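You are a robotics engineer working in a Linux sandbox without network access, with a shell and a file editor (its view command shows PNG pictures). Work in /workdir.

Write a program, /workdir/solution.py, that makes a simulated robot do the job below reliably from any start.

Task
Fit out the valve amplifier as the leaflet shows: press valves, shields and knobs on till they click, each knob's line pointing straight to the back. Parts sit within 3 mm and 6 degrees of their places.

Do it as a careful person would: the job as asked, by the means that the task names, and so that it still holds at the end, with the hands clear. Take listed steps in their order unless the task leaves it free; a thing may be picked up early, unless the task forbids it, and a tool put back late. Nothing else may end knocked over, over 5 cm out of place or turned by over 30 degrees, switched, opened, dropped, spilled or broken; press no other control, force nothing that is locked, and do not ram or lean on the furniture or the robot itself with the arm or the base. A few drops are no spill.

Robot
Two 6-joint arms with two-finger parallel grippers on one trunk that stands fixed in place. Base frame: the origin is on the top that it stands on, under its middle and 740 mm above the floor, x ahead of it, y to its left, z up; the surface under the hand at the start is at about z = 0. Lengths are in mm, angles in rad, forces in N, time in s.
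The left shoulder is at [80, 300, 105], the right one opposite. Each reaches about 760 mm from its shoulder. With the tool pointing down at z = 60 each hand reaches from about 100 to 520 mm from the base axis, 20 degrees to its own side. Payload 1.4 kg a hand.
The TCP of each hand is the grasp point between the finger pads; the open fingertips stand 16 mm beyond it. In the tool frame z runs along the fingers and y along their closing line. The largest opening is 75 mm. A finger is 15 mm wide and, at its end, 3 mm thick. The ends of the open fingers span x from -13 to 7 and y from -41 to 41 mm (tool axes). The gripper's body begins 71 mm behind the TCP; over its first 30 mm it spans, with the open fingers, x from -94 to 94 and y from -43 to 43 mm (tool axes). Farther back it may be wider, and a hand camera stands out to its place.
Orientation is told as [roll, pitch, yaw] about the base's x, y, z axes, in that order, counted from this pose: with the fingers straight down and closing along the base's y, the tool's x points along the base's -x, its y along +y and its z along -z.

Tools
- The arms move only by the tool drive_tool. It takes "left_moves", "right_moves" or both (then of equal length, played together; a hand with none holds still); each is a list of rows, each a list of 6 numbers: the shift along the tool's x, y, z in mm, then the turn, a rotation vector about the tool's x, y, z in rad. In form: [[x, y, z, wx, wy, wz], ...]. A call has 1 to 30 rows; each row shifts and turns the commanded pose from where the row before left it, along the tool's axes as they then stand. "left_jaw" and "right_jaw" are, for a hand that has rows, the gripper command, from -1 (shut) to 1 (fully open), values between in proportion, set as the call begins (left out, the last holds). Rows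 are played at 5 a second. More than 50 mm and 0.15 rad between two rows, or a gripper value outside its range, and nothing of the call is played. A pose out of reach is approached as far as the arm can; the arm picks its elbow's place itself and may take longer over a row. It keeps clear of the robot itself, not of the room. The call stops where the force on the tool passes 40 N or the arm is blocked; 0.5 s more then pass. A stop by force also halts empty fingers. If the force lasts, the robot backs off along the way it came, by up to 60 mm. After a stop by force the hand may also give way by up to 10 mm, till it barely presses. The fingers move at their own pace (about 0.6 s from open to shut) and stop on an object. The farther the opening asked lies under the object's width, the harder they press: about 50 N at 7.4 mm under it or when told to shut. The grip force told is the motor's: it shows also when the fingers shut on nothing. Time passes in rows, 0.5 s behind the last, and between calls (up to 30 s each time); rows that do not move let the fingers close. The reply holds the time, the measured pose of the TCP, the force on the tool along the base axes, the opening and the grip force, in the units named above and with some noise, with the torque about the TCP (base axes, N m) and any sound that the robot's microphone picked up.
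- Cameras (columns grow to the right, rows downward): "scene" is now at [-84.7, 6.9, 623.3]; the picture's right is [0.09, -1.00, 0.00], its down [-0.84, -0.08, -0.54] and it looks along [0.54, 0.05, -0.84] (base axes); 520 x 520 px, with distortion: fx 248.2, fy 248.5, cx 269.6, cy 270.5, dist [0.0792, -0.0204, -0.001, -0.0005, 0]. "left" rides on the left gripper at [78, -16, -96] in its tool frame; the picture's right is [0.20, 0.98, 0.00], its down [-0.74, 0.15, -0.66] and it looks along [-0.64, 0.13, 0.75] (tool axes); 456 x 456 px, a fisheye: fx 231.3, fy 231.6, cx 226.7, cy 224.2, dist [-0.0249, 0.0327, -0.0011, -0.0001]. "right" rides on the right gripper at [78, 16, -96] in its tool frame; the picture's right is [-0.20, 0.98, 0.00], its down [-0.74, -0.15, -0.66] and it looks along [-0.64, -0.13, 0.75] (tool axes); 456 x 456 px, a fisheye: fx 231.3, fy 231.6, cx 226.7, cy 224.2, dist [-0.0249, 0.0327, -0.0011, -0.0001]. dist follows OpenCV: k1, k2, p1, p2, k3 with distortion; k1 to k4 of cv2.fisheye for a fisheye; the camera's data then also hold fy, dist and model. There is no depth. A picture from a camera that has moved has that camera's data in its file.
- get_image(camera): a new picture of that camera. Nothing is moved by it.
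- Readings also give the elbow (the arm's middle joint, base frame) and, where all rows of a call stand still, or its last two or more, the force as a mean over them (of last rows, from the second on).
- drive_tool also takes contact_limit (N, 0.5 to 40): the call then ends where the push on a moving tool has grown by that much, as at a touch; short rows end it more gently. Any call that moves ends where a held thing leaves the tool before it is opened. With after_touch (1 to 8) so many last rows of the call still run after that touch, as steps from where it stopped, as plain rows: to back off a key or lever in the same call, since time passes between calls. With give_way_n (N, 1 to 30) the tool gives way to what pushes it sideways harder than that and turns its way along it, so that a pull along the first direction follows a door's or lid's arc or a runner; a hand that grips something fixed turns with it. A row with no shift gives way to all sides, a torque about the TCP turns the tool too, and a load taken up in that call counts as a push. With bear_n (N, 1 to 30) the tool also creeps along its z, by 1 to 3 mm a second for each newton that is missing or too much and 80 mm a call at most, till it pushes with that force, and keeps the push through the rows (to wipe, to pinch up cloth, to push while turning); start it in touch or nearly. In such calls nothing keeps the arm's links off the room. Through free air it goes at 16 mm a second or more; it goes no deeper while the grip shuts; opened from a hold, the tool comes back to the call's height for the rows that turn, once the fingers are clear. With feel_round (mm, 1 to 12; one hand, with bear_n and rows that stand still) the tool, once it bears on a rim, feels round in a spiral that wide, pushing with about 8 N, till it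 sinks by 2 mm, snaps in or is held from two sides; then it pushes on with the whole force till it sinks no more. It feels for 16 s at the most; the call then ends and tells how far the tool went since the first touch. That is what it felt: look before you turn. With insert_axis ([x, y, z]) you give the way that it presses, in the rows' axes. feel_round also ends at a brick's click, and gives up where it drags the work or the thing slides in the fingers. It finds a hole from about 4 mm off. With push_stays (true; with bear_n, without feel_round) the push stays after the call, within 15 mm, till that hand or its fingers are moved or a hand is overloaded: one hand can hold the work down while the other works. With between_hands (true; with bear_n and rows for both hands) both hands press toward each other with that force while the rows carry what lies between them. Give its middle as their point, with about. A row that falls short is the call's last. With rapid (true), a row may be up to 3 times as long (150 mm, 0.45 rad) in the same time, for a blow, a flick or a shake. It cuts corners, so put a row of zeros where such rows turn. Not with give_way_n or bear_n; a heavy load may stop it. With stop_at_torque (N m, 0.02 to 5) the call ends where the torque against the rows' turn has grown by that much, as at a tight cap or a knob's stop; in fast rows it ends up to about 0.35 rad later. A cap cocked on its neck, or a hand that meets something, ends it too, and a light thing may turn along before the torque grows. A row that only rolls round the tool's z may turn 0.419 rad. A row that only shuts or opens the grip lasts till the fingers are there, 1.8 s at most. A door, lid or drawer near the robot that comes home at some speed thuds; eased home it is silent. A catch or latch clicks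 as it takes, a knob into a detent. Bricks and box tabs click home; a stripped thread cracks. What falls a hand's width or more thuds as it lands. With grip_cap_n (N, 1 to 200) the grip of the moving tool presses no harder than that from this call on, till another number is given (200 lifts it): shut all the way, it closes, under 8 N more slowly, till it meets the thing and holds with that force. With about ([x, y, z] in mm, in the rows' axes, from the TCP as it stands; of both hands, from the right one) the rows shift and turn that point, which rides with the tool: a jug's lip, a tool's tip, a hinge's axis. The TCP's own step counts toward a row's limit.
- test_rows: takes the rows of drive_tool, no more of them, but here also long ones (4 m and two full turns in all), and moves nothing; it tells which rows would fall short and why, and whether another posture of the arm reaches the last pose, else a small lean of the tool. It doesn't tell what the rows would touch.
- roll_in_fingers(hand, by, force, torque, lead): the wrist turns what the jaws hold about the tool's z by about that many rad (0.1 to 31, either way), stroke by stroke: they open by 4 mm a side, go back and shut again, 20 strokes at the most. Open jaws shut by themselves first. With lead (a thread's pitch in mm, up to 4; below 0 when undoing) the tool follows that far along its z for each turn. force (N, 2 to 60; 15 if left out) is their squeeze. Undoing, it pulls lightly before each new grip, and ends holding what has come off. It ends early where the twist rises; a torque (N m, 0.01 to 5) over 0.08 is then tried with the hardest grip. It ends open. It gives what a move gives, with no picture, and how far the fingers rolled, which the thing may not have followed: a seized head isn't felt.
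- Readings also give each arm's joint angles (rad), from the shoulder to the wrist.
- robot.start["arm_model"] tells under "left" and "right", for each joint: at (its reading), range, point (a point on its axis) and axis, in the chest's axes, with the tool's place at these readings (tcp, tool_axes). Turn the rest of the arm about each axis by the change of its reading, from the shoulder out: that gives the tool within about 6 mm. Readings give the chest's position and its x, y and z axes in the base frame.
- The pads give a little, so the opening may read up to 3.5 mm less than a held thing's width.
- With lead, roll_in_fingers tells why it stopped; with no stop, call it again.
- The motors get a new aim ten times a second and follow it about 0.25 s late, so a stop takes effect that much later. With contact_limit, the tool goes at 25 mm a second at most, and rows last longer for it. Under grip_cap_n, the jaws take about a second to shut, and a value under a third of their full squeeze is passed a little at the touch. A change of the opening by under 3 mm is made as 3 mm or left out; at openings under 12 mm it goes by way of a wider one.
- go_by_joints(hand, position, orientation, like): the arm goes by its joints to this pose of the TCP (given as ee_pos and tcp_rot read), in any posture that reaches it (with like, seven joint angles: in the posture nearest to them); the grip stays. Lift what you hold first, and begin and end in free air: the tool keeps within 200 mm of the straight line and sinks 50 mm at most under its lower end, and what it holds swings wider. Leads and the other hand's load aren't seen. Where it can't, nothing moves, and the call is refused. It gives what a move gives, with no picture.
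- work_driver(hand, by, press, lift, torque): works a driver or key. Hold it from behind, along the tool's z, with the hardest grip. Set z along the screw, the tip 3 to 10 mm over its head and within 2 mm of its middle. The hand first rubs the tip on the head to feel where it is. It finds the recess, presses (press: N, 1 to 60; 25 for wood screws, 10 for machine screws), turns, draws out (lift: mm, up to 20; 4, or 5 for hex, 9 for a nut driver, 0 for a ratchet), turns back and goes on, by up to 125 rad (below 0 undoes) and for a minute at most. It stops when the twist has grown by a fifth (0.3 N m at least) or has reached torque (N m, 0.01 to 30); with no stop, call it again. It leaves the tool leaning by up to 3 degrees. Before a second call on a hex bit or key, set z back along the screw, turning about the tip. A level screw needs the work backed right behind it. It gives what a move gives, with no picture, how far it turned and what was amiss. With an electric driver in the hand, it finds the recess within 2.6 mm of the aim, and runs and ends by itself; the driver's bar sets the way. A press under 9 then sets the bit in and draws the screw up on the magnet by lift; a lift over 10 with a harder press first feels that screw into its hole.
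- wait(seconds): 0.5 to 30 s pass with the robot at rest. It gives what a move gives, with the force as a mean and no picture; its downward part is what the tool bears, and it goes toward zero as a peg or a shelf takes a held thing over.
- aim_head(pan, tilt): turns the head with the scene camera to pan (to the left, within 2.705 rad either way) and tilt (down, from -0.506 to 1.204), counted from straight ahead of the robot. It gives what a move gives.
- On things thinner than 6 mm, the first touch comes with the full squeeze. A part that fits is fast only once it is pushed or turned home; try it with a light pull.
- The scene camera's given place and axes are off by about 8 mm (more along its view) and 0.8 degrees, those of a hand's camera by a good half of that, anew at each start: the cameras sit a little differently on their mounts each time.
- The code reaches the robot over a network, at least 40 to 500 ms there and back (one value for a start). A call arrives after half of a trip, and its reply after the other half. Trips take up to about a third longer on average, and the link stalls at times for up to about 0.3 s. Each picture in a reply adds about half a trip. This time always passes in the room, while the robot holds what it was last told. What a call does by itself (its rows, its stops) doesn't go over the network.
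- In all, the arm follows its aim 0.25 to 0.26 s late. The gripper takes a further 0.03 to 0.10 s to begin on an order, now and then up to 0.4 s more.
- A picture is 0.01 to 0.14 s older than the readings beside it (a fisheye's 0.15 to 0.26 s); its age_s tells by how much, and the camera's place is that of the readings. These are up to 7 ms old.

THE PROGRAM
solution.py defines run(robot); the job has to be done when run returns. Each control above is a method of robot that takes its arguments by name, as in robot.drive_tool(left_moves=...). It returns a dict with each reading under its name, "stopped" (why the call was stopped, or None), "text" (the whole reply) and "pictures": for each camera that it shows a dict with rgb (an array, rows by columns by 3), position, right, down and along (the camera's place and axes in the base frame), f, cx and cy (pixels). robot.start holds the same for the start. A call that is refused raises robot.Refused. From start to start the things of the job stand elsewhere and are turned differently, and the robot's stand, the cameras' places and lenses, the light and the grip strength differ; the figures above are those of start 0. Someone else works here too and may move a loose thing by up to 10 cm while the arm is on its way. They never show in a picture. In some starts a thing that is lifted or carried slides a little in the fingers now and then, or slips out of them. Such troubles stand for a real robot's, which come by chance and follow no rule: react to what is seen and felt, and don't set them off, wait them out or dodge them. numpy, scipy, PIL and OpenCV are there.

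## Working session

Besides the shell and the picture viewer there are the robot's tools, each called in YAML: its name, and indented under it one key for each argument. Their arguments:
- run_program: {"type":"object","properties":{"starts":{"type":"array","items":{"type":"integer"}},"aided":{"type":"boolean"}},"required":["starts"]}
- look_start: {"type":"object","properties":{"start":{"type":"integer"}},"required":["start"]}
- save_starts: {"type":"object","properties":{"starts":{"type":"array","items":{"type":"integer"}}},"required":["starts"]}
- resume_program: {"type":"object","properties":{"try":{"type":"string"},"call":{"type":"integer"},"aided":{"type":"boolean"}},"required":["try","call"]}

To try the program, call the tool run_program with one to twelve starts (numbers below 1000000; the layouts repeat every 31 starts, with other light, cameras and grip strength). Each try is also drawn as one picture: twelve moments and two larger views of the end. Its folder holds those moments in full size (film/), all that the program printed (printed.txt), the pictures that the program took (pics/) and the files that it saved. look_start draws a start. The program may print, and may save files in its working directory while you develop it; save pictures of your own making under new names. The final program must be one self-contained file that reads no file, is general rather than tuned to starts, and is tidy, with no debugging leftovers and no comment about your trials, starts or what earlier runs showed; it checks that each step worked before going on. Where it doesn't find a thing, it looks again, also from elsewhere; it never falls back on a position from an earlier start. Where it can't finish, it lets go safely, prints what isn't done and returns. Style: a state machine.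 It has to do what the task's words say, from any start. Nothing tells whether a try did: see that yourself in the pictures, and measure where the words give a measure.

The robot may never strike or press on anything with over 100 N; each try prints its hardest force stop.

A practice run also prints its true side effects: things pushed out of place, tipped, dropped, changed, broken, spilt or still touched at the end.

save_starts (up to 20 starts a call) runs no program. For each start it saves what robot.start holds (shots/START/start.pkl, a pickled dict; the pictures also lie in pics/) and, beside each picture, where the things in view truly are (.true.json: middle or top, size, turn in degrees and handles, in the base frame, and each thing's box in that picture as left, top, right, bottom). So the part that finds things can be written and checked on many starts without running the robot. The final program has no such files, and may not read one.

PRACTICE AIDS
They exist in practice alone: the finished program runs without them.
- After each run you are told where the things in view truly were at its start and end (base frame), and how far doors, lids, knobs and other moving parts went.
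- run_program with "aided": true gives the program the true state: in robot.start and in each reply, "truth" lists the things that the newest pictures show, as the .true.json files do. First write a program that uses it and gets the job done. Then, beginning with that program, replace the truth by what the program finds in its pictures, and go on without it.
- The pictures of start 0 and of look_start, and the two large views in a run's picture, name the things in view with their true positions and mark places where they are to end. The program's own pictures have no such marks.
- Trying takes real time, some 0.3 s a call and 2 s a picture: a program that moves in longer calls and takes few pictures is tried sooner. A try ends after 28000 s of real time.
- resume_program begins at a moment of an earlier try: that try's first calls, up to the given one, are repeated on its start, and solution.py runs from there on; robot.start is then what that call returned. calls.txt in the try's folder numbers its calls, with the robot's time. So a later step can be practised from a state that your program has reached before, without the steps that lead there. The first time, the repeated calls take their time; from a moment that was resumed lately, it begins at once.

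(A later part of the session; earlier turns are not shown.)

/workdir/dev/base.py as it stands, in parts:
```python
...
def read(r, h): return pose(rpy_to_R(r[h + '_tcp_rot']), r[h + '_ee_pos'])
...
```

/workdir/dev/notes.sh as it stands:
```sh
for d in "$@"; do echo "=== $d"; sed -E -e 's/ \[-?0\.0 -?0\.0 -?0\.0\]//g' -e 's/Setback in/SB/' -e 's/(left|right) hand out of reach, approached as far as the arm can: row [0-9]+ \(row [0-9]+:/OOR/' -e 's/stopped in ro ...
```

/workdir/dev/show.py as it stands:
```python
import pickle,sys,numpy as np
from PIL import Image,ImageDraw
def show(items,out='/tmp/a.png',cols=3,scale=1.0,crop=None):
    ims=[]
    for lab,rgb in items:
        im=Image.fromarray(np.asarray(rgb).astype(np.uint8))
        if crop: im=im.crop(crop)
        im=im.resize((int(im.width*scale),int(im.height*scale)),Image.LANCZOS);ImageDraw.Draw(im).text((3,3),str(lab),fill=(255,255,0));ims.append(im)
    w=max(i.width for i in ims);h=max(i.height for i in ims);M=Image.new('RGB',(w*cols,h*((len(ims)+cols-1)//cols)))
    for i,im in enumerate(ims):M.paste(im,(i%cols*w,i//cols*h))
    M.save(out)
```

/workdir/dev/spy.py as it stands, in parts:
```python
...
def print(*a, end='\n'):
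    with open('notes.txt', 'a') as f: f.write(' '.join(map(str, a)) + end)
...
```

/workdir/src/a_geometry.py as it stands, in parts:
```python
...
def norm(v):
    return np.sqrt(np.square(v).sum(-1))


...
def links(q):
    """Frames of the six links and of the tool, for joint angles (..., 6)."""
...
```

```bash
cd /workdir && ls runs/025_start88 && W=330 bash dev/notes.sh runs/025_start88 | head -40; cat dev/pack.py
```

```text
calls.txt
film
film.png
log.pkl
notes.txt
pics
printed.txt
solution.py
=== runs/025_start88
  !! calibrate t=149.1 #18 right q [0.06, -1.02, 0.9, 1.16, 0.4, 1.72] f 0 | OOR the arm would meet the robot's body
  !! survey t=282.0 #38 left q [1.34, 0.27, 0.58, 1.34, -0.17, -0.19] f 0 | OOR the arm would meet the robot's body
SURVEY t=310 found 13 lacking [0, 0, 0, 0, 0] []
#46 t353 rectif [43, 356, 54] [1.3 -0.8 -1.5] t0/0 l5@15 seat | al [-0.3 -1.4 0.2] t1/1 SNAP 23 => t0/0
#64 t460 power  [42, 294, 51] [-0.0 -0.7 -1.5] t0/0 l8@30 seat (shift 5 line_up) | al [0.9 -1.7 0.5] t1/1 RETRY | al [0.5 -0.8 -0.0] t1/1
  !! press t=545.8 #82 left q [-1.12, 0.66, -0.56, 0.87, -0.04, 0.12] f 34 | the arm was blocked; 
 (shift 7 retry) RETRY | al [0.9 -1.3 -0.1] t1/2 SNAP 23 => t0/0
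#106 t692 power  [42, 232, 52] [0.1 -0.6 -1.5] t0/0 l7@15 seat | al [0.5 -1.6 -0.7] t1/0 RETRY | al [0.4 -0.4 1.0] t1/1 SNAP 19 => t0/0
#130 t820 preamp [-28, 296, 38] [-0.2 1.5 -1.0] t0/0 l7@30 seat NOWATCH | al [4.1 -2.3 -0.9] t0/1 RETRY | al [3.9 -2.1 -1.2] t1/1 RETRY | al [3.5 -2.4 -1.5] t1/1 RETRY | al [3.2 -2.2 -1.1] t2/1 RETRY | al [3.7 -1.2 -1.0] t2/1 RETRY | al [3.4 -1.7 -1.0] t2/1 RETRY | al [1.0 -0.8 0.1] t1/1 RETRY | al [0.7 -0.2 0.2] t2/2 RETRY | al
#190 t1134 preamp [-27, 233, 38] [0.5 0.2 -1.0] t0/0 l6@23 seat NOWATCH | al [2.9 0.4 -1.3] t1/1 RETRY | al [3.6 0.8 -2.2] t2/3 RETRY | al [1.6 0.9 -0.7] t2/4 RETRY | al [-0.1 0.5 0.1] t1/5 RETRY | al [1.4 1.1 -0.4] t1/1 RETRY | al [1.4 0.8 -0.5] t2/2 RETRY | al [0.5 0.5 0.4] t2/1 SNAP 17 => t0/1SB inspect: NOWAY right arm
  !! inspect t=1349.9 #232 right q [-2.08, -0.65, 0.58, 2.48, 0.54, -2.41] f 17 | OOR joint 4 at its end (1 is at the shoulder)
SB inspect: NOWAY right arm
  !! inspect t=1354.9 #232 right q [-2.1, -0.65, 0.58, 2.47, 0.54, -2.4] f 17 | OOR joint 4 at its end (1 is at the shoulder)
SB inspect: NOWAY right arm
  !! inspect t=1359.5 #232 right q [-2.12, -0.64, 0.58, 2.47, 0.53, -2.41] f 17 | OOR joint 4 at its end (1 is at the shoulder)
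SB inspect: NOWAY right arm
  !! inspect t=1364.2 #232 right q [-2.17, -0.64, 0.58, 2.47, 0.51, -2.44] f 17 | OOR joint 4 at its end (1 is at the shoulder)
SB inspect: NOWAY right arm
  !! inspect t=1368.8 #232 right q [-2.18, -0.64, 0.58, 2.47, 0.5, -2.45] f 17 | OOR joint 4 at its end (1 is at the shoulder)
SB inspect: NOWAY right arm
  !! inspect t=1373.2 #232 right q [-2.22, -0.64, 0.58, 2.47, 0.48, -2.47] f 17 | OOR joint 4 at its end (1 is at the shoulder)
SB inspect: NOWAY right arm
  !! inspect t=1378.1 #232 right q [-2.24, -0.64, 0.58, 2.47, 0.46, -2.49] f 17 | OOR joint 4 at its end (1 is at the shoulder)
SB inspect: NOWAY right arm
  !! inspect t=1380.6 #232 left q [2.14, -0.16, -0.73, 3.81, -0.35, 2.09] f 17 | OOR joint 4 at its end (1 is at the shoulder)
  !! inspect t=1381.5 #232 right q [-2.28, -0.64, 0.58, 2.47, 0.44, -2.51] f 17 | OOR joint 4 at its end (1 is at the shoulder)
SB inspect: NOWAY right arm
  !! inspect t=1383.6 #232 left q [2.19, -0.17, -0.72, 3.79, -0.3, 2.1] f 17 | OOR joint 4 at its end (1 is at the shoulder)
  !! inspect t=1384.5 #232 right q [-2.29, -0.63, 0.58, 2.46, 0.43, -2.51] f 17 | OOR joint 4 at its end (1 is at the shoulder)
SB inspect: NOWAY right arm
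  !! inspect t=1386.7 #232 left q [2.32, -0.18, -0.69, 3.75, -0.19, 2.13] f 17 | OOR joint 4 at its end (1 is at the shoulder)
  !! inspect t=1387.6 #232 right q [-2.33, -0.64, 0.58, 2.46, 0.41, -2.54] f 17 | OOR joint 4 at its end (1 is at the shoulder)
SB inspect: NOWAY right arm
  !! inspect t=1389.2 #232 left q [2.34, -0.19, -0.67, 3.72, -0.15, 2.15] f 17 | OOR joint 4 at its end (1 is at the shoulder)
  !! inspect t=1390.1 #232 right q [-2.35, -0.64, 0.59, 2.46, 0.39, -2.55] f 17 | OOR joint 4 at its end (1 is at the shoulder)
SB inspect: NOWAY right arm
  !! inspect t=1391.7 #232 left q [2.38, -0.2, -0.65, 3.7, -0.11, 2.16] f 17 | OOR joint 4 at its end (1 is at the shoulder)
  !! inspect t=1392.6 #232 right q [-2.38, -0.65, 0.59, 2.45, 0.38, -2.57] f 17 | OOR joint 4 at its end (1 is at the shoulder)
SB inspect: NOWAY right arm
# moves run logs to data/ and drops the runs' pictures
import sys,os,shutil
for d in sys.argv[1:]:
    if os.path.exists(d+'/log.pkl'): shutil.move(d+'/log.pkl','data/'+os.path.basename(d.rstrip('/'))+'.log')
    shutil.rmtree(d+'/pics',ignore_errors=True)
```

```bash
cd /workdir && grep -n "" runs/025_start88/calls.txt | awk -F' ' '{print}' | grep -n -E "13(3|4|5)[0-9]\.[0-9]" | cut -c1-200 | tail -30; python3 dev/pack.py runs/025*; df -h /workdir | tail -1; cat src/b_amp.py | sed -n 120,212p
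```

```text
916:916:916 1337.5 s test_rows
917:917:917 1337.8 s test_rows
918:918:918 1338.1 s test_rows
919:919:919 1340.8 s drive_tool
920:920:920 1343.5 s drive_tool
921:921:921 1343.9 s test_rows
922:922:922 1344.2 s test_rows
923:923:923 1344.6 s test_rows
924:924:924 1344.9 s test_rows
925:925:925 1345.2 s test_rows
926:926:926 1345.5 s test_rows
927:927:927 1348.3 s drive_tool
928:928:928 1349.9 s drive_tool
929:929:929 1350.1 s test_rows
930:930:930 1350.4 s test_rows
931:931:931 1350.7 s test_rows
932:932:932 1350.9 s test_rows
933:933:933 1351.1 s test_rows
934:934:934 1351.4 s test_rows
935:935:935 1353.8 s drive_tool
936:936:936 1354.9 s drive_tool
937:937:937 1355.2 s test_rows
938:938:938 1355.4 s test_rows
939:939:939 1355.6 s test_rows
940:940:940 1355.9 s test_rows
941:941:941 1356.2 s test_rows
942:942:942 1356.4 s test_rows
943:943:943 1358.6 s drive_tool
944:944:944 1359.5 s drive_tool
945:945:945 1359.8 s test_rows
/dev/vda        252G  5.5G   76G   7% /
    return nudged(view.T, x), int((norm(error) * slack < 0.8).sum()), information


def level_grid(low, high, cell, height):
    x, y = np.meshgrid(*(np.arange(a, b + 1, cell) for a, b in zip(low, high)), indexing='ij')
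    return np.stack([x, y, np.full(x.shape, height)], -1)


def best_outline(image, grid, outline, half, yaws):
    """The score and the level pose at which outline(x, y), a table of weights, fits an image on a grid best."""
    cell, found = grid[1, 0, 0] - grid[0, 0, 0], []
    for yaw in yaws * DEG:
        model = outline(*np.moveaxis(level_grid(-half, half, cell, 0) @ turn(2, yaw), -1, 0)[:2]).astype(np.float32)
        score, at = peak(cv2.matchTemplate(image.astype(np.float32), model, cv2.TM_CCORR))
        found.append((score / model.clip(0).sum(), yaw, *(grid[0, 0, :2] + half + cell * at)))
    score, yaw, x, y = max(found)
    return score, pose(turn(2, yaw), [x, y, 0])


def locate_amplifier(view):
    """The world frame in the base frame, from the red deck in a view of the scene camera, or None."""
    def outline(x, y):
        deck, front = (np.abs(x) < 95) & (np.abs(y) < 170), (x > -135) & (x < -95) & (np.abs(y) < 170)
        return np.where(deck, 1.0 * ((x < 10) | (np.abs(y) < 80)), np.where(front, 0, -1.5))

    grid = level_grid((60, -440), (560, 440), 4.0, DECK)
    r, g, b = np.moveaxis(sample(view.rgb, view.project(grid)).astype(np.float32) + 4, -1, 0)
    redness = np.log(r * b / g ** 2)
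    red = (redness > 0.5 * np.percentile(redness, 95)) & (r > 1.3 * g)
    score, world = best_outline(red, grid, outline, np.array([140, 210]), np.arange(-30, 31, 3))
    return world if score > 0.4 else None


# ---------------------------------------------------------------- calibration

class Calibration:
    """Where an arm's hand truly is for given readings; learnt from pictures of the print.

    Its values: joint offsets, sag per unit of gravity torque, backlash, camera mount and the pose of the base."""
    MEAN = np.concatenate([np.zeros(6), np.array([0, 0.04, 0.04, 0.24, 0.6, 0.16]) * DEG,
                           np.array([0.17, 0.03, 0.03, 0.03, 0.07, 0.07]) * DEG, np.zeros(12)])
    SPREAD = np.concatenate([np.array([0.8, 0.8, 0.8, 2.5, 1.2, 1.5]) * DEG, np.array([0.01, 0.03, 0.04, 0.1, 0.15, 0.1]) * DEG,
                             np.full(6, 0.02 * DEG), [0.5 * DEG] * 3, [4.0] * 3, [0.8 * DEG] * 2, [3 * DEG, 15, 15, 3]])
    NOISE = np.diag(np.square([0.08 * DEG] * 3 + [0.3] * 3))

    def __init__(self, side, base):
        self.nominal_mount, self.nominal_base = camera_mount(side), base
        self.values, self.covariance = self.MEAN.copy(), np.diag(self.SPREAD ** 2)
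        self.samples = []

    @property
    def mount(self):
        return nudged(self.nominal_mount, self.values[18:24])

    @property
    def base(self):
        return nudged(self.nominal_base, self.values[24:])

    def joint_error(self, q, slack):
        v = self.values
        return v[:6] + v[6:12] * gravity_torque(links(q)) - v[12:18] * slack

    def frames(self, q, slack=0.0):
        return self.base @ links(q + self.joint_error(q, slack))

    def readings_for(self, T, slack=0.0):
        true = solve_joints(inv(self.base) @ T)
        return true - self.joint_error(true - self.joint_error(true, slack), slack)

    def camera(self, q, slack):
        """The camera's pose, and how it turns and shifts, in its own axes, with each of the values."""
        frames = self.frames(q, slack)
        T, base, torque = frames[6] @ self.mount, self.base, gravity_torque(links(q))
        by_joints = np.roll(jacobian(frames, T[:3, 3]), 3, 0)
        by_base = np.block([[base[:3, :3], np.zeros((3, 3))],
                            [np.cross(base[:3, :3].T, T[:3, 3] - base[:3, 3]).T, base[:3, :3]]])
        own = np.kron(np.eye(2), T[:3, :3].T)
        return T, np.hstack([own @ by_joints, own @ by_joints * torque, -own @ by_joints * slack, np.eye(6), own @ by_base])

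    def learn(self, q, slack, T, information):
        weight = np.linalg.inv(np.linalg.inv(information + 1e-4 * np.eye(6)) + self.NOISE)
        self.samples = self.samples[:20] + self.samples[20:][-40:] + [(q, slack, T, weight)]
        for _ in range(3 if len(self.samples) < 8 else 1):
            normal, pull = np.diag(self.SPREAD ** -2), (self.MEAN - self.values) / self.SPREAD ** 2
            for k, (q, slack, T, weight) in enumerate(self.samples):
                model, slope = self.camera(q, slack)
                gap = inv(model) @ T
                error = np.concatenate([rotvec(gap[:3, :3]), gap[:3, 3]])
                if 5 < len(self.samples) != k + 1:
                    weight = weight / (1 + error @ weight @ error / 30)
                normal, pull = normal + slope.T @ weight @ slope, pull + slope.T @ weight @ error
            self.covariance = np.linalg.inv(normal)
            self.values = self.values + self.covariance @ pull
```

```bash
cd /workdir && ls dev && cat dev/t_post.py | head -60; cat dev/t_plan.py; cat build.py; sed -n 1,40p src/b_amp.py
```

```text
amp.py
base.py
cal.pkl
cal1.py
cal2.py
collect.py
ed.py
embed.py
flip.py
flips.txt
lab0.py
label_all.sh
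labels.py
labels0.py
layouts.py
lib.py
map.pkl
map0.pkl
meas.py
mk_layouts.py
mkmap.py
mkmap2.py
mkmap3.py
names.py
notes.sh
p_marks.py
p_seq.py
p_shield.py
pack.py
pics1.pkl
print.b64
show.py
spy.py
stiff.py
t_cal.py
t_ext.py
t_find.py
t_fric.py
t_held.py
t_hold.py
t_id.py
t_insp.py
t_line.py
t_line2.py
t_line3.py
t_plan.py
t_post.py
t_scale.py
t_self.py
t_self2.py
train.py
train_v0.py
truth.py
v_al.py
v_knob.py
v_lab.py
v_seq.py
v_tracks.py
vis.py
x1.py
x2.py
x3.py
x4.py
x_common.py
__name__='x';exec(open('dev/t_plan.py').read())
vp=viewpoints
def viewpoints(*a,**k):
    q,e=vp(*a,**k);global NQ;NQ=len(q);return q,e
def glide(a,way,**k): a.q=way[-1]
Arm.glide=glide;Arm.can_follow=lambda a,w:True
for i in map(int,sys.argv[1:]):
    j=setup(i);print('layout',i,LAY[i%31][0])
    for n in range(30):
        if j.choose()!=j.inspect: break
        try: j.make_plan()
        except Setback: break
        p=j.plan;k=p.part.kind;j.table.loose.remove(p.part)
        if p.seat:
            a=p.arm;j.hold=Hold(Part(k,inv(p.grasp)));a.q=a.readings_for(moved(j.goal_tool(),(k.lift+12)*EZ));a.opening=k.across.width;out=''
            for _ in range(2):
                t0=time.time();j.watcher=None;j.post_watcher();w=j.watcher
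                if w:
                    foot=p.seat.ends[0]+(k.entry+7)*EZ;d=(w.T@w.cal.mount)[:3,3]-foot;own=(moved(j.goal_tool(),(k.entry+7)*EZ)@a.cal.mount)[:3,3]-foot
                    out+=f' n{NQ:3} az{np.arctan2(d[1],d[0])/DEG:4.0f} el{np.arcsin(unit(d)[2])/DEG:3.0f} d{norm(d):.0f} ang{np.arccos(unit(d)@unit(own))/DEG:3.0f} |'
                else: out+=f' n{NQ} NONE |'
            print(f' {k.name[:4]} y{p.seat.T[1,3]:4.0f} {a.name[0]}@{phi(p.grasp):3} own az{np.arctan2(own[1],own[0])/DEG:4.0f} el{np.arcsin(unit(own)[2])/DEG:3.0f}',out,f'{time.time()-t0:.1f}s')
            j.hold=None;j.table.fitted.append(p.seat)
            for a in j.arms: a.q=a.rest;a.opening=75
        else:
            q=Part(k,p.goal.T) if k is not KNOB or p.goal.tilt>1 else p.goal.placed(p.goal.centre*[1,1,0]+(9+j.table.ground(p.goal.centre))*EZ,EZ)
            j.table.loose.append(Part(k,q.T if k is KNOB else Part(k,np.eye(4)).placed(q.centre,q.axis).T,p.part.tries))
import os;os.environ['OPENBLAS_NUM_THREADS']='1'
exec(open('dev/lib.py').read()); exec(open('dev/truth.py').read())
class R:
    def __init__(s,st): s.start=st
st=pickle.load(open(f'shots/0/start.pkl','rb'));LAY=pickle.load(open('data/layouts.tab','rb'))
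def setup(i):
    amp,parts=LAY[i%31];j=Job(R(st));j.table=Table(pose(p=amp));j.arms=[Arm(j.robot,j.ear,h,pose(p=amp)) for h in SIDE];j.rng=np.random.default_rng(i)
    for a in j.arms: a.q=a.rest
    j.table.boards={s:pose(p=[0,295*s,0]) for s in(-1,1)};j.searches=9;j.reviewed=True
    j.table.loose=[rough_part(dict(name=n,centre=c,tilt=t,yaw=y),0,1 if i//31%2 else -1) for n,c,t,y in parts]
    return j
phi=lambda g:int(round(np.arctan2(-g[2,0],-g[2,2])/DEG))
if __name__=='__main__':
  for i in map(int,sys.argv[1:]):
    j=setup(i);out=f'{i}:';T0=time.time()
    for k in KINDS:
        for s in [s for s in SEATS if s.kind is k][:j.table.lacking(k)]: j.table.fitted.append(s)
    for n in range(30):
        t0=time.time()
        if j.choose()!=j.inspect: break
        try: j.make_plan()
        except Setback: 
            out+=f' [{j.part.kind.name[:3]} {j.part.centre.round()} NONE]'
            if j.part.tries>2: break
            continue
        p=j.plan;k=p.part.kind;j.table.loose.remove(p.part);lim=p.seat and p.arm.push_limit(p.arm.readings_for(p.goal_tool),p.seat.ends[0]);weak=p.seat and lim<k.snap-3
        if p.cost>14 or weak or not p.seat or p.part.tilt>.1: out+=f" {k.name[:3]}{'L'*int(p.part.tilt>.1)}({p.arm.name[0]}{p.cost:.0f}@{phi(p.grasp)}"+(f' weak{lim:.0f}' if weak else '' if p.seat else f' rest{p.goal.tilt/DEG:.0f}')+(' ENDS' if p.grip is k.by_ends else ' narrow' if p.opening<p.grip.width+10 else '')+')'
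        if weak: j.table.loose.append(Part(k,moved(p.seat.T,5*EZ),p.part.tries//2))
        elif p.seat: j.table.fitted.append(p.seat)
        else:
            q=Part(k,p.goal.T) if k is not KNOB or p.goal.tilt>1 else p.goal.placed(p.goal.centre*[1,1,0]+(9+j.table.ground(p.goal.centre))*EZ,EZ)
            j.table.loose.append(Part(k,q.T if k is KNOB else Part(k,np.eye(4)).placed(q.centre,q.axis).T,p.part.tries))
    print(out,len(j.table.fitted),f'legs {n} {time.time()-T0:.0f}s',flush=True)
import glob,sys
parts=[open(f).read() for f in sorted(glob.glob('/workdir/src/[a-x]_*.py'))]
for f in sys.argv[1:]: parts.append(open(f).read())
open('/workdir/solution.py','w').write(''.join(parts))
compile(''.join(parts),'solution.py','exec')


# ---------------------------------------------------------------- the amplifier
# The world frame sits on the table under the middle of the chassis, x towards its back.

DECK = 55.0
LARGE_SOCKETS = [np.array([56.0, y, DECK + 12]) for y in (55, 0, -55)]
SMALL_SOCKETS = [np.array([0.0, y, DECK + 8]) for y in (55, 0, -55)]
SHAFTS = [np.array([-60.0, y, DECK + 16]) for y in (105, 35, -35, -105)]

# The lettering on the deck, one bit a cell, seen from above with the back at the top.
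PRINT_CELL, PRINT_CORNER, PRINT_SHAPE = 0.5, np.array([48.0, 170.0]), (290, 680)
PRINT_BITS = (
    'c-rmU&uZgF9Kdm@G8rGts6EvSinWj6WiK|?TE~5j?Hf4cP=~mYf}y%B6}>xgA7NjhAR(xFaIF^z$p{sEizR%BOdU<-Ke0z!Y>?_6y8ONi*_~PT'
    'gJwn!URG<4gCGckAP9o~<JzmQ-OVUoe&I=OMK%3-;{B<q`f8||Rz;Z8_3!bC%GJfmB0u^NJX7y6(X7>wKFlQb=M5@QZPZEL=SQ0f8g#}uyjY{N'
    '#pSKWyX(sqyy)>_foi$YdV;w67?ZON8n<qrcz1K99(laHLsI_bdlRnijkn8>TXYg_mrtg2=oZ*hbA##|w3(vG7M-MMoEvTZgv#}MOg3oJNKyU;'
    'jZ<`h@}qCY!l1Lj<b1vSuzfLed2fSS^NA-RCI3NrvqgP`X|zU(9M0UoUJgpv98aF+Kd9GU6xT-;?UxNIlE9@~RPCEGmHzeXRM2@L+>S6;5-s@V'
    '1wjx5K@bE%5ClOG1VIq=r6(A=oc_dz$0HF%hAu9DbwpG~#_>@_5H=_|9@^zOR2Xf1OSoRS#%bTsM0SbwGM_FQahNOgFKirDlT#{bI#ns9(|M$?'
    'r_(dXh)<C1+LOK&m|{LuzCEP_Y9;D3)l7f3xm1C0B0_D^r#^N3fYLlBA0T`h3<Ha(mZFH)ltpn(ist^z_k*XYo(Bz6)OoP2Fh$!tG~G#2#I;5g'
    '`Mz%l6E_daB`IoC+oEc$sGiTFSdzNwRodwf*T{uxTXdnQCWBURieB1w;5fG98u?z1MvAVMAEtZCZ&6EKqFR56I(bncMV+C)I;e)oKWxz&#){Gv'
    'oK=RI@AM6^Ik|b#*Qd{WJG53)lrTm6%L~nQpYjx;IhAON>PmY5yW2fw(7v1V=D#`-NK$Qc<PBGqX}mq<7253zeYbBIdC`4^?OLtf?Y{53hT$Cx'
    '?e*Gid7&C9>QGmdkAj}mv4kaA5F8=B_fJF)f}sCNl~R=%ea(GfMj!ZsD8^m(?M;(?nuAOVzU{&lmXTWQs53421`$aO7CmPlyf_;bM%g{BblB%k'
    'npVN(qbiHy4tw2AyC5nwGAQXVqt<m%^b?CBpJimd;GXhf2DL2~t#pc_?9m8L1{I55DY?p^>_b<gSoH54gnduV_t~5O1X=KX41ypCf*=TjAP9mW'
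    '2!bF8f*=TjAP9mW2!f!0R^{|kW}?SgWkKJKwP{FAUsuV?M7b=LxUcG5vLB^_J<fc@5xpiF`)HIljp;D5wC$86X&52p-Twbsz|+3(Wl=k%L*^ka'
    'j1^LwTfN=HJ9>+Zo^}9rK1Y2!45SW=N<?Z}yBXXJ?w2UpiwZjW&KqP<=M!N+MQnv$SPcfXm*@|R1L(=wA9tDM_ZwI2hdyC(LFIH$w^OKfeUH%9'
    '^Zw-v=8tEiEb25=gWXdx{tP`|qUu4^i$<A+_->5!m_<9wJ>4xIMb~#r^uY3MZ$9d=GsIo+zcUX>;!1-^udMp+kNEZ&8Q=eE?LYm=$7UAwf0KgS'
    'E{j&vD<y3PeKMW<w>Jl#9i)R-qs%9f(Q$>E?4DL6I-JwpD~cynoGsqoP<=0YRjrOP_o?==)JDubSSpn@GfEiLQp7NR%^g4?2!bH!3-51D_+x+')
# Patches of the print that are matched: x, y, half height, half width.
PATCHES = np.array(
    [(-9.6, y, 8, w) for y, w in ((140, 16), (122, 14), (104, 16))]
    + [(-9.6, y, 6, w) for y, w in ((-104, 16), (-122, 14), (-140, 16))]
    + [(31, y, 5, w) for y, w in ((55, 21), (0, 17), (-55, 17))]
    + [(-23, y, 5.5, 9) for y in (55, 0, -55)]
    + [(-83.5, y, 6, w) for y, w in ((105, 14), (35, 14), (-35, 19), (-105, 20))]
    + [p for _, y, _ in SHAFTS for p in ((-44.5, y, 5.5, 13), (-61, y + 16, 15, 5.5), (-61, y - 16, 15, 5.5))])


def deck_grid(pad=0):
    x, y = np.meshgrid(*(PRINT_CORNER[i] - PRINT_CELL * np.arange(-pad, PRINT_SHAPE[i] + pad) for i in (0, 1)),
                       indexing='ij')
```

```bash
cd /workdir && cat dev/lib.py | head -40; cat dev/truth.py | head -40; cat > dev/p_q.py <<'E'
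exec(open('dev/lib.py').read())
f=open(sys.argv[1],'rb');a,b=map(int,sys.argv[2:4]);n=0
while n<b:
    try: r=pickle.load(f)
    except EOFError: break
    n+=1
    if n>=a: q=r['q'];print(n,r['tag'],r['cam'],round(r['time']),np.round(q,2).tolist(),'r',round(float(norm(links(q)[4,:2,3]))),r['patches'])
E
python3 dev/p_q.py data/025_start88.log 120 240 | grep right; python3 dev/t_post.py 26 | head -20
```

```text
import glob,pickle,sys,json,time
for f in sorted(glob.glob('/workdir/src/[a-x]_*.py')): exec(compile(open(f).read(),f,'exec'))
np.set_printoptions(precision=2,suppress=True,linewidth=200)
def shape_net(which):
    w,first,D=(48,24,((1,1),(2,2),(4,1),(1,2),(2,1),(1,1))) if which=='wide' else (32,16,((1,1),(2,2),(4,1),(2,1)))
    B=[(9*w,w),(w,w)];globals().update(BLOCK=B,DILATIONS=D,LAYERS=[(108,first),(4*first,w),*B,(4*w,w),*B*(len(D)+1),(w,14)])
def load_net(name):
    flat=np.load(f'/workdir/data/{name}.npy');o=[];i=0;shape_net('wide' if len(flat)>1e5 else 'narrow')
    for a,b in LAYERS: o.append(flat[i:i+(a+1)*b].reshape(a+1,b));i+=(a+1)*b
    globals()['WEIGHTS']=o
def read_log(f):
    if f.endswith('.pkl'): return pickle.load(open(f,'rb'))
    L=[]
    with open(f,'rb') as h:
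        while True:
            try: L.append(pickle.load(h))
            except Exception: return L
NAMES = {'small preamp valve': PREAMP, 'power valve': POWER, 'rectifier valve': RECTIFIER, 'valve shield': SHIELD, 'control knob': KNOB}
def rough_part(t, amp, sign=1):
    k = NAMES[t['name']]; c = np.array(t['centre']) - amp; tilt = t['tilt'] * DEG
    R = turn(2, (t['yaw'] + 90) * DEG) if t['tilt'] < 3 else turn(2, (t['yaw'] + 90 * sign) * DEG) @ turn(1, tilt)
    return Part(k, pose(R, c - k.length / 2 * R[:, 2]))
def view_of(e):
    v = View(dict(e['pic'], rgb=cv2.imdecode(np.frombuffer(e['jpg'], np.uint8), 1)), e['T']); v.tool, v.patches = e.get('tool'), e.get('patches', 0)
    v.doubt = .35 if v.patches >= 8 else .7 if v.patches >= 5 else 3. if e.get('pushing') else 1.4; return v
def axis_of(az, tilt): return np.stack([np.cos(az) * np.sin(tilt), np.sin(az) * np.sin(tilt), np.cos(tilt) + 0 * az], -1)
UV4=np.stack(np.meshgrid(*[np.arange(114)*4+1.5]*2),-1).reshape(-1,2)
def depth_of(e,T=None):
    L=[(e['tool'],e['cam'],e['opening'])]
    if 'others' not in e and e['held'] and e['held'][2]!=e['cam']: L.append((e['held'][3],e['held'][2],next(k.across.width for k in KINDS if k.name==e['held'][0])-2))
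    B=[np.column_stack([apply(T_,(h:=hand_spheres(SIDE[n],o))[:,:3]),h[:,3]]) for T_,n,o in L];B[0]=B[0][:78]
    B=np.concatenate(B+([e['others']] if 'others' in e else [])).astype('f');v=View(dict(e['pic'],rgb=np.zeros((456,456,3),'u1')),e['T']);r=v.rays(UV4).astype('f');c=B[:,:3]-v.eye.astype('f');al=r@c.T
    h=np.square(B[:,3])-np.square(c).sum(1)+al*al;d=np.where((h>0)&(al>20),al-np.sqrt(h.clip(0)),510).min(1)
    for b in AMPLIFIER[:4]:
        t=(b.centre-v.eye+np.array([-1,1])[:,None,None]*(b.half-2))/r;lo,hi=t.min(0).max(1),t.max(0).min(1);d=np.where((lo<hi)&(lo>0),np.minimum(d,lo),d)
    d[(UV4[:,1]>345)&(np.abs(UV4[:,0]-228)<130)]=30
    return cv2.morphologyEx((d.clip(0,510)/2).astype('u1').reshape(114,114),cv2.MORPH_OPEN,np.ones((2,2)))
def add_unlisted(L):
    tracks=[]
    for i,e in enumerate(L):
        for l in e['labs']:
            if l['why']=='held': continue
            t=next((t for t in tracks if t['l']['k']==l['k'] and norm(t['l']['c']-l['c'])<4),None)
            if t is None: t=dict(l=l,first=0 if e['tag'] in('cal','survey','inspect') else i);tracks.append(t)
            t['last']=len(L) if abs(l['c'][1])<120 and l['c'][2]>60 else i
    for i,e in enumerate(L):
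        for t in tracks:
            if t['first']<=i<=t['last'] and not any(m['k'] in(t['l']['k'],3) and norm(m['c']-t['l']['c'])<12 for m in e['labs']): e['labs'].append(dict(t['l'],why='unlisted'))
120 retry right 766 [1.71, -0.76, 1.05, 0.53, -0.63, -0.87] r 140 16
122 align right 770 [1.71, -0.76, 1.05, 0.53, -0.63, -0.87] r 140 15
124 align right 774 [1.71, -0.76, 1.05, 0.53, -0.63, -0.87] r 140 15
126 press right 780 [1.71, -0.76, 1.05, 0.53, -0.63, -0.87] r 140 16
128 release right 791 [1.71, -0.76, 1.05, 0.53, -0.63, -0.87] r 140 16
160 retry right 998 [-0.87, 0.1, 0.74, 1.3, 0.89, 0.25] r 215 14
162 align right 1010 [-0.87, 0.1, 0.74, 1.3, 0.89, 0.25] r 215 14
164 align right 1014 [-0.87, 0.1, 0.74, 1.3, 0.89, 0.25] r 215 16
166 align right 1024 [-0.87, 0.1, 0.74, 1.3, 0.89, 0.25] r 215 12
168 press right 1031 [-0.87, 0.1, 0.74, 1.3, 0.89, 0.25] r 215 11
170 retry right 1036 [-0.87, 0.1, 0.74, 1.3, 0.89, 0.25] r 215 8
172 align right 1042 [-0.87, 0.1, 0.74, 1.3, 0.89, 0.25] r 215 5
174 align right 1055 [-0.87, 0.1, 0.74, 1.3, 0.89, 0.25] r 215 15
176 press right 1062 [-0.87, 0.1, 0.74, 1.3, 0.89, 0.25] r 215 14
178 retry right 1072 [-0.87, 0.1, 0.74, 1.3, 0.89, 0.25] r 215 14
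180 align right 1081 [-0.87, 0.1, 0.74, 1.3, 0.89, 0.25] r 215 14
182 align right 1088 [-0.87, 0.1, 0.74, 1.3, 0.89, 0.25] r 215 14
184 align right 1092 [-0.87, 0.1, 0.74, 1.3, 0.89, 0.25] r 215 14
186 align right 1104 [-0.87, 0.1, 0.74, 1.3, 0.89, 0.25] r 215 14
188 release right 1116 [-0.87, 0.1, 0.74, 1.3, 0.89, 0.25] r 215 14
202 retry right 1220 [1.07, -1.21, 0.66, 1.32, -0.58, 0.69] r 3 17
204 align right 1223 [1.07, -1.21, 0.66, 1.32, -0.58, 0.69] r 3 18
206 press right 1231 [1.07, -1.21, 0.66, 1.32, -0.58, 0.69] r 3 15
208 retry right 1236 [1.07, -1.21, 0.66, 1.32, -0.58, 0.69] r 3 18
210 align right 1242 [1.07, -1.21, 0.66, 1.32, -0.58, 0.69] r 3 19
212 press right 1249 [1.07, -1.21, 0.66, 1.32, -0.58, 0.69] r 3 16
214 retry right 1259 [1.07, -1.21, 0.66, 1.32, -0.58, 0.69] r 3 17
216 align right 1266 [1.07, -1.21, 0.66, 1.32, -0.58, 0.69] r 3 16
218 press right 1273 [1.07, -1.21, 0.66, 1.32, -0.58, 0.69] r 3 17
220 retry right 1278 [1.07, -1.21, 0.66, 1.32, -0.58, 0.69] r 3 17
222 align right 1291 [1.07, -1.21, 0.66, 1.32, -0.58, 0.69] r 3 17
224 align right 1294 [1.07, -1.21, 0.66, 1.32, -0.58, 0.69] r 3 17
226 press right 1302 [1.07, -1.21, 0.66, 1.32, -0.58, 0.69] r 3 18
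228 retry right 1312 [1.07, -1.21, 0.66, 1.32, -0.58, 0.69] r 3 18
230 align right 1323 [1.07, -1.21, 0.66, 1.32, -0.58, 0.69] r 3 18
232 release right 1336 [1.07, -1.21, 0.66, 1.32, -0.58, 0.69] r 3 18
layout 26 [ 235. -100.    0.]
 rect y  55 l@ 15 own az  89 el 50  n 51 az-122 el 34 d186 ang 92 | n 48 az -72 el 29 d321 ang100 | 3.1s
 powe y -55 l@ 30 own az 118 el 40  n 16 az -88 el 47 d218 ang 90 | n 19 az-167 el 32 d263 ang 59 | 2.8s
 powe y   0 l@ 23 own az 118 el 45  n 44 az-137 el 31 d211 ang 78 | n 55 az 176 el 21 d247 ang 52 | 2.7s
 prea y -55 l@ 30 own az 158 el 33  n  1 az-104 el 37 d232 ang 76 | n0 NONE | 0.6s
 prea y   0 l@ 23 own az-172 el 40  n0 NONE | n  1 az -89 el 42 d283 ang 60 | 1.1s
 prea y  55 l@ 52 own az-173 el 18  n  6 az -60 el 36 d295 ang 96 | n  8 az-122 el 38 d240 ang 48 | 2.4s
 shie y  55 r@ 68 own az-167 el  4  n147 az  81 el 34 d221 ang106 | n169 az 143 el 31 d195 ang 54 | 2.6s
 shie y   0 r@ 68 own az-168 el  7  n 70 az 118 el 29 d240 ang 73 | n 68 az  32 el 57 d237 ang114 | 2.0s
 shie y -55 r@  7 own az-180 el 56  n 36 az  74 el 34 d250 ang 71 | n 40 az 129 el 29 d246 ang 45 | 2.0s
 knob y 105 r@  7 own az -90 el 48  n 12 az  77 el 34 d231 ang 97 | n  6 az 130 el 29 d289 ang 95 | 1.9s
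 knob y  35 r@  7 own az -90 el 48  n 37 az 118 el 35 d218 ang 94 | n 49 az  71 el 32 d245 ang 98 | 1.6s
 knob y -35 r@  7 own az -40 el 48  n 58 az 119 el 32 d231 ang 98 | n 54 az  63 el 27 d354 ang 78 | 1.8s
 knob y-105 r@  7 own az -90 el 48  n 39 az 104 el 42 d240 ang 89 | n 28 az  73 el 22 d308 ang108 | 1.7s
```

```bash
cd /workdir && W=700 bash dev/notes.sh runs/025_start65 | grep -v '^  !!' | sed -n 8,22p; W=700 bash dev/notes.sh runs/025_start62 | grep -v '^  !!' | sed -n 8,24p; cat dev/v_seq.py dev/p_seq.py
```

```text
#153 t881 preamp [-143, 377, 10] [0.1 0.1 0.5] t90/91 l13@60 seat (shift 5 line_up) | al [-1.3 -0.5 0.8] t1/3 SNAP 17 => [-1.0 0.0 0.0] t0/3
#172 t1014 shield [73, -288, 23] [0.2 0.7 -0.0] t90/89 r23@-45 seatSB pick: the shield is not where it was
#179 t1066 shield [71, -204, 23] [1.3 0.4 -0.0] t90/90 r27@68 seat | al [0.8 0.6 0.2] t1/2 f(0.2,0.3,5.3) f(1.0,-2.0,5.3) f(0.2,2.3,6.6) f(0.9,0.4,6.3) f(0.5,0.5,5.0) f(-1.0,1.0,5.1) f(1.7,0.1,5.0) f(-0.1,0.3,5.3) f(0.2,0.7,6.4) f(1.8,0.5,1.2) (shift 4 press)
 LEFT
#195 t1269 shield [0, 55, 87] [-0.1 -0.3 -0.6] t0/0 l8@15 seat SNAP 23 => t0/0
#208 t1361 shield [88, -376, 20] [-0.2 1.2 -1.6] t106/105 r32@120 rest90 toRest PUT [1.0 3.3 -0.3] t90/90
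#221 t1428 shield [75, -287, 23] [0.1 0.6 0.0] t90/89 r22@-45 seatSB pick: the shield is not where it was
#228 t1477 shield [156, -220, 14] [1.6 0.8 0.0] t90/90 l26@-45 seatSB pick: the left hand does not get to its place
#233 t1548 shield [155, -220, 14] [1.3 1.2 -0.0] t90/90 l27@-45 seat (shift 19 lift) (shift 10 line_up) | al [11.6 6.4 -6.0] t1/27 f(-1.8,-0.2,3.3) f(-0.8,-1.0,4.0) f(-0.0,1.9,3.9) HEARD(pop feel #253) f(1.6,-0.7,-0.0) LEFT
REVIEW t=1727 ['[-30.0 -26.0 20.0] t0/91']
A shield is not where it was.
#261 t1747 shield [0, 0, 92] [1.0 29.0 24.0] t0/90
SEARCH t=1778 #264 lacking [0, 0, 0, 0, 0]
#271 t1840 shield [-1, -29, 68] [0.5 -0.4 0.1] t90/90SB make_plan: no grasp reaches the shield
#276 t1880 shield [0, -29, 69] [0.5 -0.0 0.9] t90/90SB make_plan: no grasp reaches the shield
#129 t910 preamp [-24, 234, 38] [0.1 0.1 -1.0] t0/0 l7@15 seat | al [0.8 -0.1 -1.0] t0/1 SNAP 17 => t0/1
#144 t1019 shield [38, -387, 23] [-1.8 0.0 -0.0] t90/90 r22@-52 seat NOWATCH (shift 7 line_up) | al [-1.9 -2.1 -3.7] t4/15 f(0.7,0.2,29.6) f(0.6,1.0,31.0) f(-0.9,2.4,31.3) f(-2.6,3.0,31.3) f(-2.4,3.1,31.3) f(-3.6,1.3,30.6) f(-3.9,0.5,30.3) f(-3.4,3.4,31.3) f(-6.9,2.0,27.0) HEARD(pop press #158) (shift 9 press) LEFT
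REVIEW t=1322 ['[-1.0 0.0 -8.0] t0/1']
#165 t1344 shield [0, 54, 87] [0.4 -0.5 -0.9] t0/0 l8@15 seat SNAP 23 => t0/0
#176 t1417 shield [37, -309, 23] [-0.7 0.0 -0.0] t90/90 r23@68 seat | al f(0.9,1.5,6.4) f(1.9,0.5,6.3) f(-0.7,0.3,1.8) LEFT
#190 t1548 shield [0, 0, 88] [0.1 -0.0 -0.2] t0/0 l8@15 seat SNAP 19 => t0/0
#205 t1646 shield [70, -206, 23] [-0.4 -0.1 -0.0] t90/91 r30@112 rest90 toRest PUT [-1.1 -1.7 -0.1] t90/90
#214 t1703 shield [165, -319, 14] [0.1 0.4 -0.0] t90/90 r23@-52 seat (shift 10 lift) toRest (shift 5 put_down) PUT [-4.6 -1.6 3.9] t91/90
#225 t1779 shield [184, -317, 14] [-0.8 0.3 -0.0] t90/90 r25@68 seat | al [0.3 0.2 0.7] t2/2 f(-0.2,-0.1,1.7) LEFT
#237 t1882 shield [0, -55, 88] [0.1 0.5 -0.4] t1/0 r9@15 seat SNAP 19 => t0/0
#247 t1948 knob [-31, -227, 18] [-0.9 -1.1 -0.0] t0/0 y-0 r8@23 seat | al [-0.1 0.4 -0.9] t2/2 y0 SNAP 15 => t0/0 y1
#265 t2045 knob [-31, -364, 18] [-0.5 0.5 -0.0] t0/0 y0 r7@15 seat | al y-0 SNAP 19 => t0/0 y0
#281 t2146 knob [-31, -272, 18] [-1.0 -0.1 -0.0] t0/0 y1 r7@7 seat | al [0.6 -1.4 -0.9] t0/1 y1 RETRY | al [0.2 -1.5 -1.2] t1/1 y1 SNAP 15 => t0/0 y1
#310 t2286 knob [-102, -330, 12] [1.5 -0.1 -0.2] t93/98 y-97 r87@-112 rest90 (shift 18 lift) toRest PUT [-2.0 -2.8 1.7] t90/98 y-90
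#323 t2364 knob [20, -265, 18] [0.3 0.0 -3.0] t56/98 y-151 r13@45 seatSB pick: the knob is not where it was
#331 t2416 knob [19, -265, 19] [-0.8 0.5 -1.5] t62/98 y-147 r14@45 seat | al [-2.4 3.5 2.0] t1/159 y-173 RETRY | al [-2.6 3.8 2.8] t2/154 y-172 RETRY | al [-2.5 2.7 1.8] t2/158 y-173 RETRY | al [-0.1 -0.3 2.5] t2/166 y-174 RETRY | al [0.6 -0.7 -0.7] t2/173 y-175 RETRYSB align: the knob has turned in the fingers
 toRest PUT [7.0 9.3 5.3] t30/180 y-175
exec(open('dev/lib.py').read()); exec(open('dev/truth.py').read())
sys.path.insert(0,'dev')
from show import show
items=[]
for a in sys.argv[1:]:
    r,idx=a.split(':');L=read_log(glob.glob(f'data/{r.replace("/","_start")}.*')[0])
    for i in map(int,idx.split(',')):
        e=L[i];v=view_of(e);I=np.ascontiguousarray((255*(v.rgb/255)**.75).astype('u1'))
        for t in e['truth']:
            if t['name'] in NAMES: cv2.circle(I,tuple(v.project(t['centre']-e['amp']).round().astype(int).tolist()),2,(0,255,0),-1)
        if e['held']:
            k=next(k for k in KINDS if k.name==e['held'][0]);P=v.project(Part(k,e['held'][3]@e['held'][1]).ends).round().astype(int).tolist();cv2.line(I,tuple(P[0]),tuple(P[1]),(255,0,255),1)
        items.append((f"{r} {i} {e['tag']} {e['cam'][0]} p{e['patches']} w{e['opening']:.0f}",I))
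show(items,'/tmp/a.png',cols=min(len(items),4) if len(items)<13 else 5,scale=.8 if len(items)<13 else .65)
exec(open('dev/lib.py').read()); exec(open('dev/truth.py').read())
f=lambda v,n=0:'['+' '.join(f'{x:.{n}f}' for x in v)+']'
for a in sys.argv[1:]:
    r,idx,words=a.split(':');L=read_log(glob.glob(f'data/{r.replace("/","_start")}.*')[0]);i0,i1=map(int,idx.split('-'));print('--',a)
    for i in range(i0,min(i1+1,len(L))):
        e=L[i];o=''
        if e['held'] and e['held'][2]!=e['cam']: continue
        for word in words.split(','):
            for t in sorted([t for t in e['truth'] if word in t['name'] and t['name'] in NAMES],key=lambda t:norm(t['centre']-e['amp']-e['tool'][:3,3]))[:1]: o+=f" {word[:3]}{f(t['centre']-e['amp'])} t{t['tilt']} in{f(apply(inv(e['tool']),t['centre']-e['amp']),1)}"
        if e['held']: p=Part(next(k for k in KINDS if k.name==e['held'][0]),e['tool']@e['held'][1]);o+=f" foot{f(p.ends[0],1)} ax{f(p.axis[:2]/DEG)}"
        print(i,e['tag'][:5],e['cam'][0],int(e['time']),f"p{e['patches']} w{e['opening']:.0f} q{f(e['q'],2)}"+o)
```

```bash
cd /workdir && python3 dev/p_seq.py 025/65:233-254:shield 025/62:144-158:shield && python3 dev/v_seq.py 025/65:235,236,237,238,239,240,251,252 025/62:146,147,148,149
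```

```text
-- 025/65:233-254:shield
233 pick l 1563 p0 w41 q[-0.68 0.95 -0.73 0.91 -0.71 1.16] shi[154 -221 14] t90 in[-17.1 2.1 63.9]
234 pick l 1567 p0 w41 q[-0.74 1.05 -0.82 0.84 -0.68 1.10] shi[154 -221 14] t90 in[-8.2 -5.7 24.4]
235 lift l 1574 p0 w27 q[-0.74 0.98 -0.66 0.72 -0.66 1.03] shi[156 -222 14] t90 in[-14.2 -0.5 24.0] foot[147.8 -248.1 13.6] ax[17 55]
236 lift l 1577 p0 w27 q[-0.73 0.98 -0.76 0.82 -0.66 1.03] shi[156 -222 40] t89 in[-14.4 0.2 23.8] foot[147.0 -246.6 36.5] ax[19 54]
237 line_ l 1594 p18 w27 q[-1.14 0.16 -0.09 1.48 0.34 1.66] shi[-10 -3 164] t23 in[-15.1 -0.3 23.7] foot[0.5 0.8 135.6] ax[0 0]
239 line_ l 1598 p18 w26 q[-1.13 0.13 -0.05 1.43 0.33 1.68] shi[-9 -4 163] t24 in[-15.1 -0.6 23.7] foot[0.9 -0.4 124.8] ax[-1 -0]
241 line_ l 1600 p19 w26 q[-1.12 0.12 -0.04 1.41 0.30 1.68] shi[-11 -5 161] t26 in[-15.8 -0.5 23.8] foot[-0.1 -0.0 122.9] ax[-0 -0]
243 align l 1610 p18 w26 q[-1.13 0.07 0.20 1.18 0.30 1.69] shi[-13 -6 113] t26 in[-15.7 -0.3 23.4] foot[-1.2 -1.5 75.0] ax[-1 1]
245 align l 1616 p18 w26 q[-1.13 0.07 0.20 1.18 0.31 1.69] shi[-12 -6 114] t25 in[-15.4 0.0 23.8] foot[-0.4 -1.6 72.9] ax[-2 0]
247 align l 1621 p18 w26 q[-1.12 0.07 0.20 1.18 0.30 1.69] shi[-12 -6 113] t26 in[-15.5 -0.4 23.8] foot[-0.6 -1.9 72.4] ax[-2 1]
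249 align l 1628 p18 w26 q[-1.11 0.06 0.22 1.15 0.28 1.69] shi[-11 -7 112] t27 in[-15.4 -0.1 24.3] foot[0.4 -1.6 74.7] ax[-1 1]
251 align l 1634 p18 w26 q[-1.11 0.06 0.23 1.14 0.28 1.69] shi[-12 -7 110] t28 in[-15.8 -0.6 23.0] foot[0.1 -1.5 71.9] ax[-1 1]
253 press l 1676 p18 w26 q[-1.11 0.09 0.28 1.10 0.26 1.69] shi[-13 -5 88] t28 in[-15.0 0.5 23.1] foot[-2.9 2.9 49.8] ax[0 -1]
-- 025/62:144-158:shield
144 pick r 1026 p0 w41 q[0.27 0.24 0.27 1.40 -0.58 1.93] shi[40 -307 23] t90 in[49.6 -4.6 17.9]
145 pick r 1031 p0 w41 q[0.18 0.23 0.44 1.17 -0.63 1.81] shi[40 -387 23] t90 in[-11.3 0.5 19.4]
146 lift r 1035 p0 w27 q[0.18 0.23 0.44 1.18 -0.62 1.83] shi[41 -387 23] t90 in[-11.8 3.0 17.9] foot[35.2 -418.9 23.6] ax[4 57]
147 lift r 1038 p0 w27 q[0.18 0.20 0.37 1.29 -0.62 1.83] shi[39 -387 48] t90 in[-11.4 2.3 18.3] foot[34.6 -419.1 49.3] ax[4 57]
148 line_ r 1052 p15 w27 q[1.40 0.72 -0.56 1.50 -0.90 -1.60] shi[1 52 161] t2 in[-13.1 0.5 17.9] foot[1.0 52.0 129.5] ax[0 1]
149 line_ r 1061 p13 w27 q[1.41 0.72 -0.45 1.39 -0.99 -1.55] shi[3 55 150] t7 in[-13.6 -0.2 17.7] foot[-0.1 55.8 117.4] ax[0 -1]
150 align r 1072 p14 w27 q[1.43 0.67 -0.27 1.17 -1.06 -1.56] shi[1 55 135] t11 in[-13.2 0.1 17.1] foot[-0.4 55.9 101.4] ax[-2 -2]
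151 align r 1081 p12 w27 q[1.44 0.69 -0.22 1.08 -1.12 -1.54] shi[1 59 128] t16 in[-13.0 -0.5 15.7] foot[1.2 58.6 92.9] ax[-5 -2]
152 align r 1090 p13 w27 q[1.43 0.67 -0.19 1.05 -1.09 -1.56] shi[2 57 124] t14 in[-11.9 -0.4 16.2] foot[2.2 54.7 88.1] ax[-5 -0]
153 align r 1098 p13 w27 q[1.43 0.68 -0.20 1.06 -1.08 -1.55] shi[1 57 123] t14 in[-12.7 0.1 15.8] foot[1.3 55.2 87.7] ax[-4 -1]
154 align r 1106 p13 w27 q[1.43 0.67 -0.20 1.06 -1.07 -1.55] shi[1 58 123] t14 in[-12.5 -0.7 16.4] foot[0.5 55.7 87.8] ax[-4 -1]
155 align r 1114 p12 w27 q[1.44 0.67 -0.19 1.05 -1.08 -1.56] shi[0 58 123] t14 in[-12.7 -0.2 16.2] foot[-0.5 56.0 88.0] ax[-3 -1]
156 align r 1122 p12 w27 q[1.44 0.67 -0.18 1.04 -1.10 -1.58] shi[0 59 123] t14 in[-13.3 -0.4 16.7] foot[-0.5 55.9 88.7] ax[-4 0]
157 align r 1130 p12 w27 q[1.44 0.67 -0.18 1.03 -1.11 -1.56] shi[-1 58 123] t15 in[-13.4 0.4 16.0] foot[-0.8 56.3 88.4] ax[-4 -1]
158 press r 1264 p14 w27 q[1.43 0.70 -0.16 1.05 -1.00 -1.57] shi[-4 53 91] t6 in[-13.8 0.3 17.2] foot[-8.0 49.4 57.6] ax[2 2]
```

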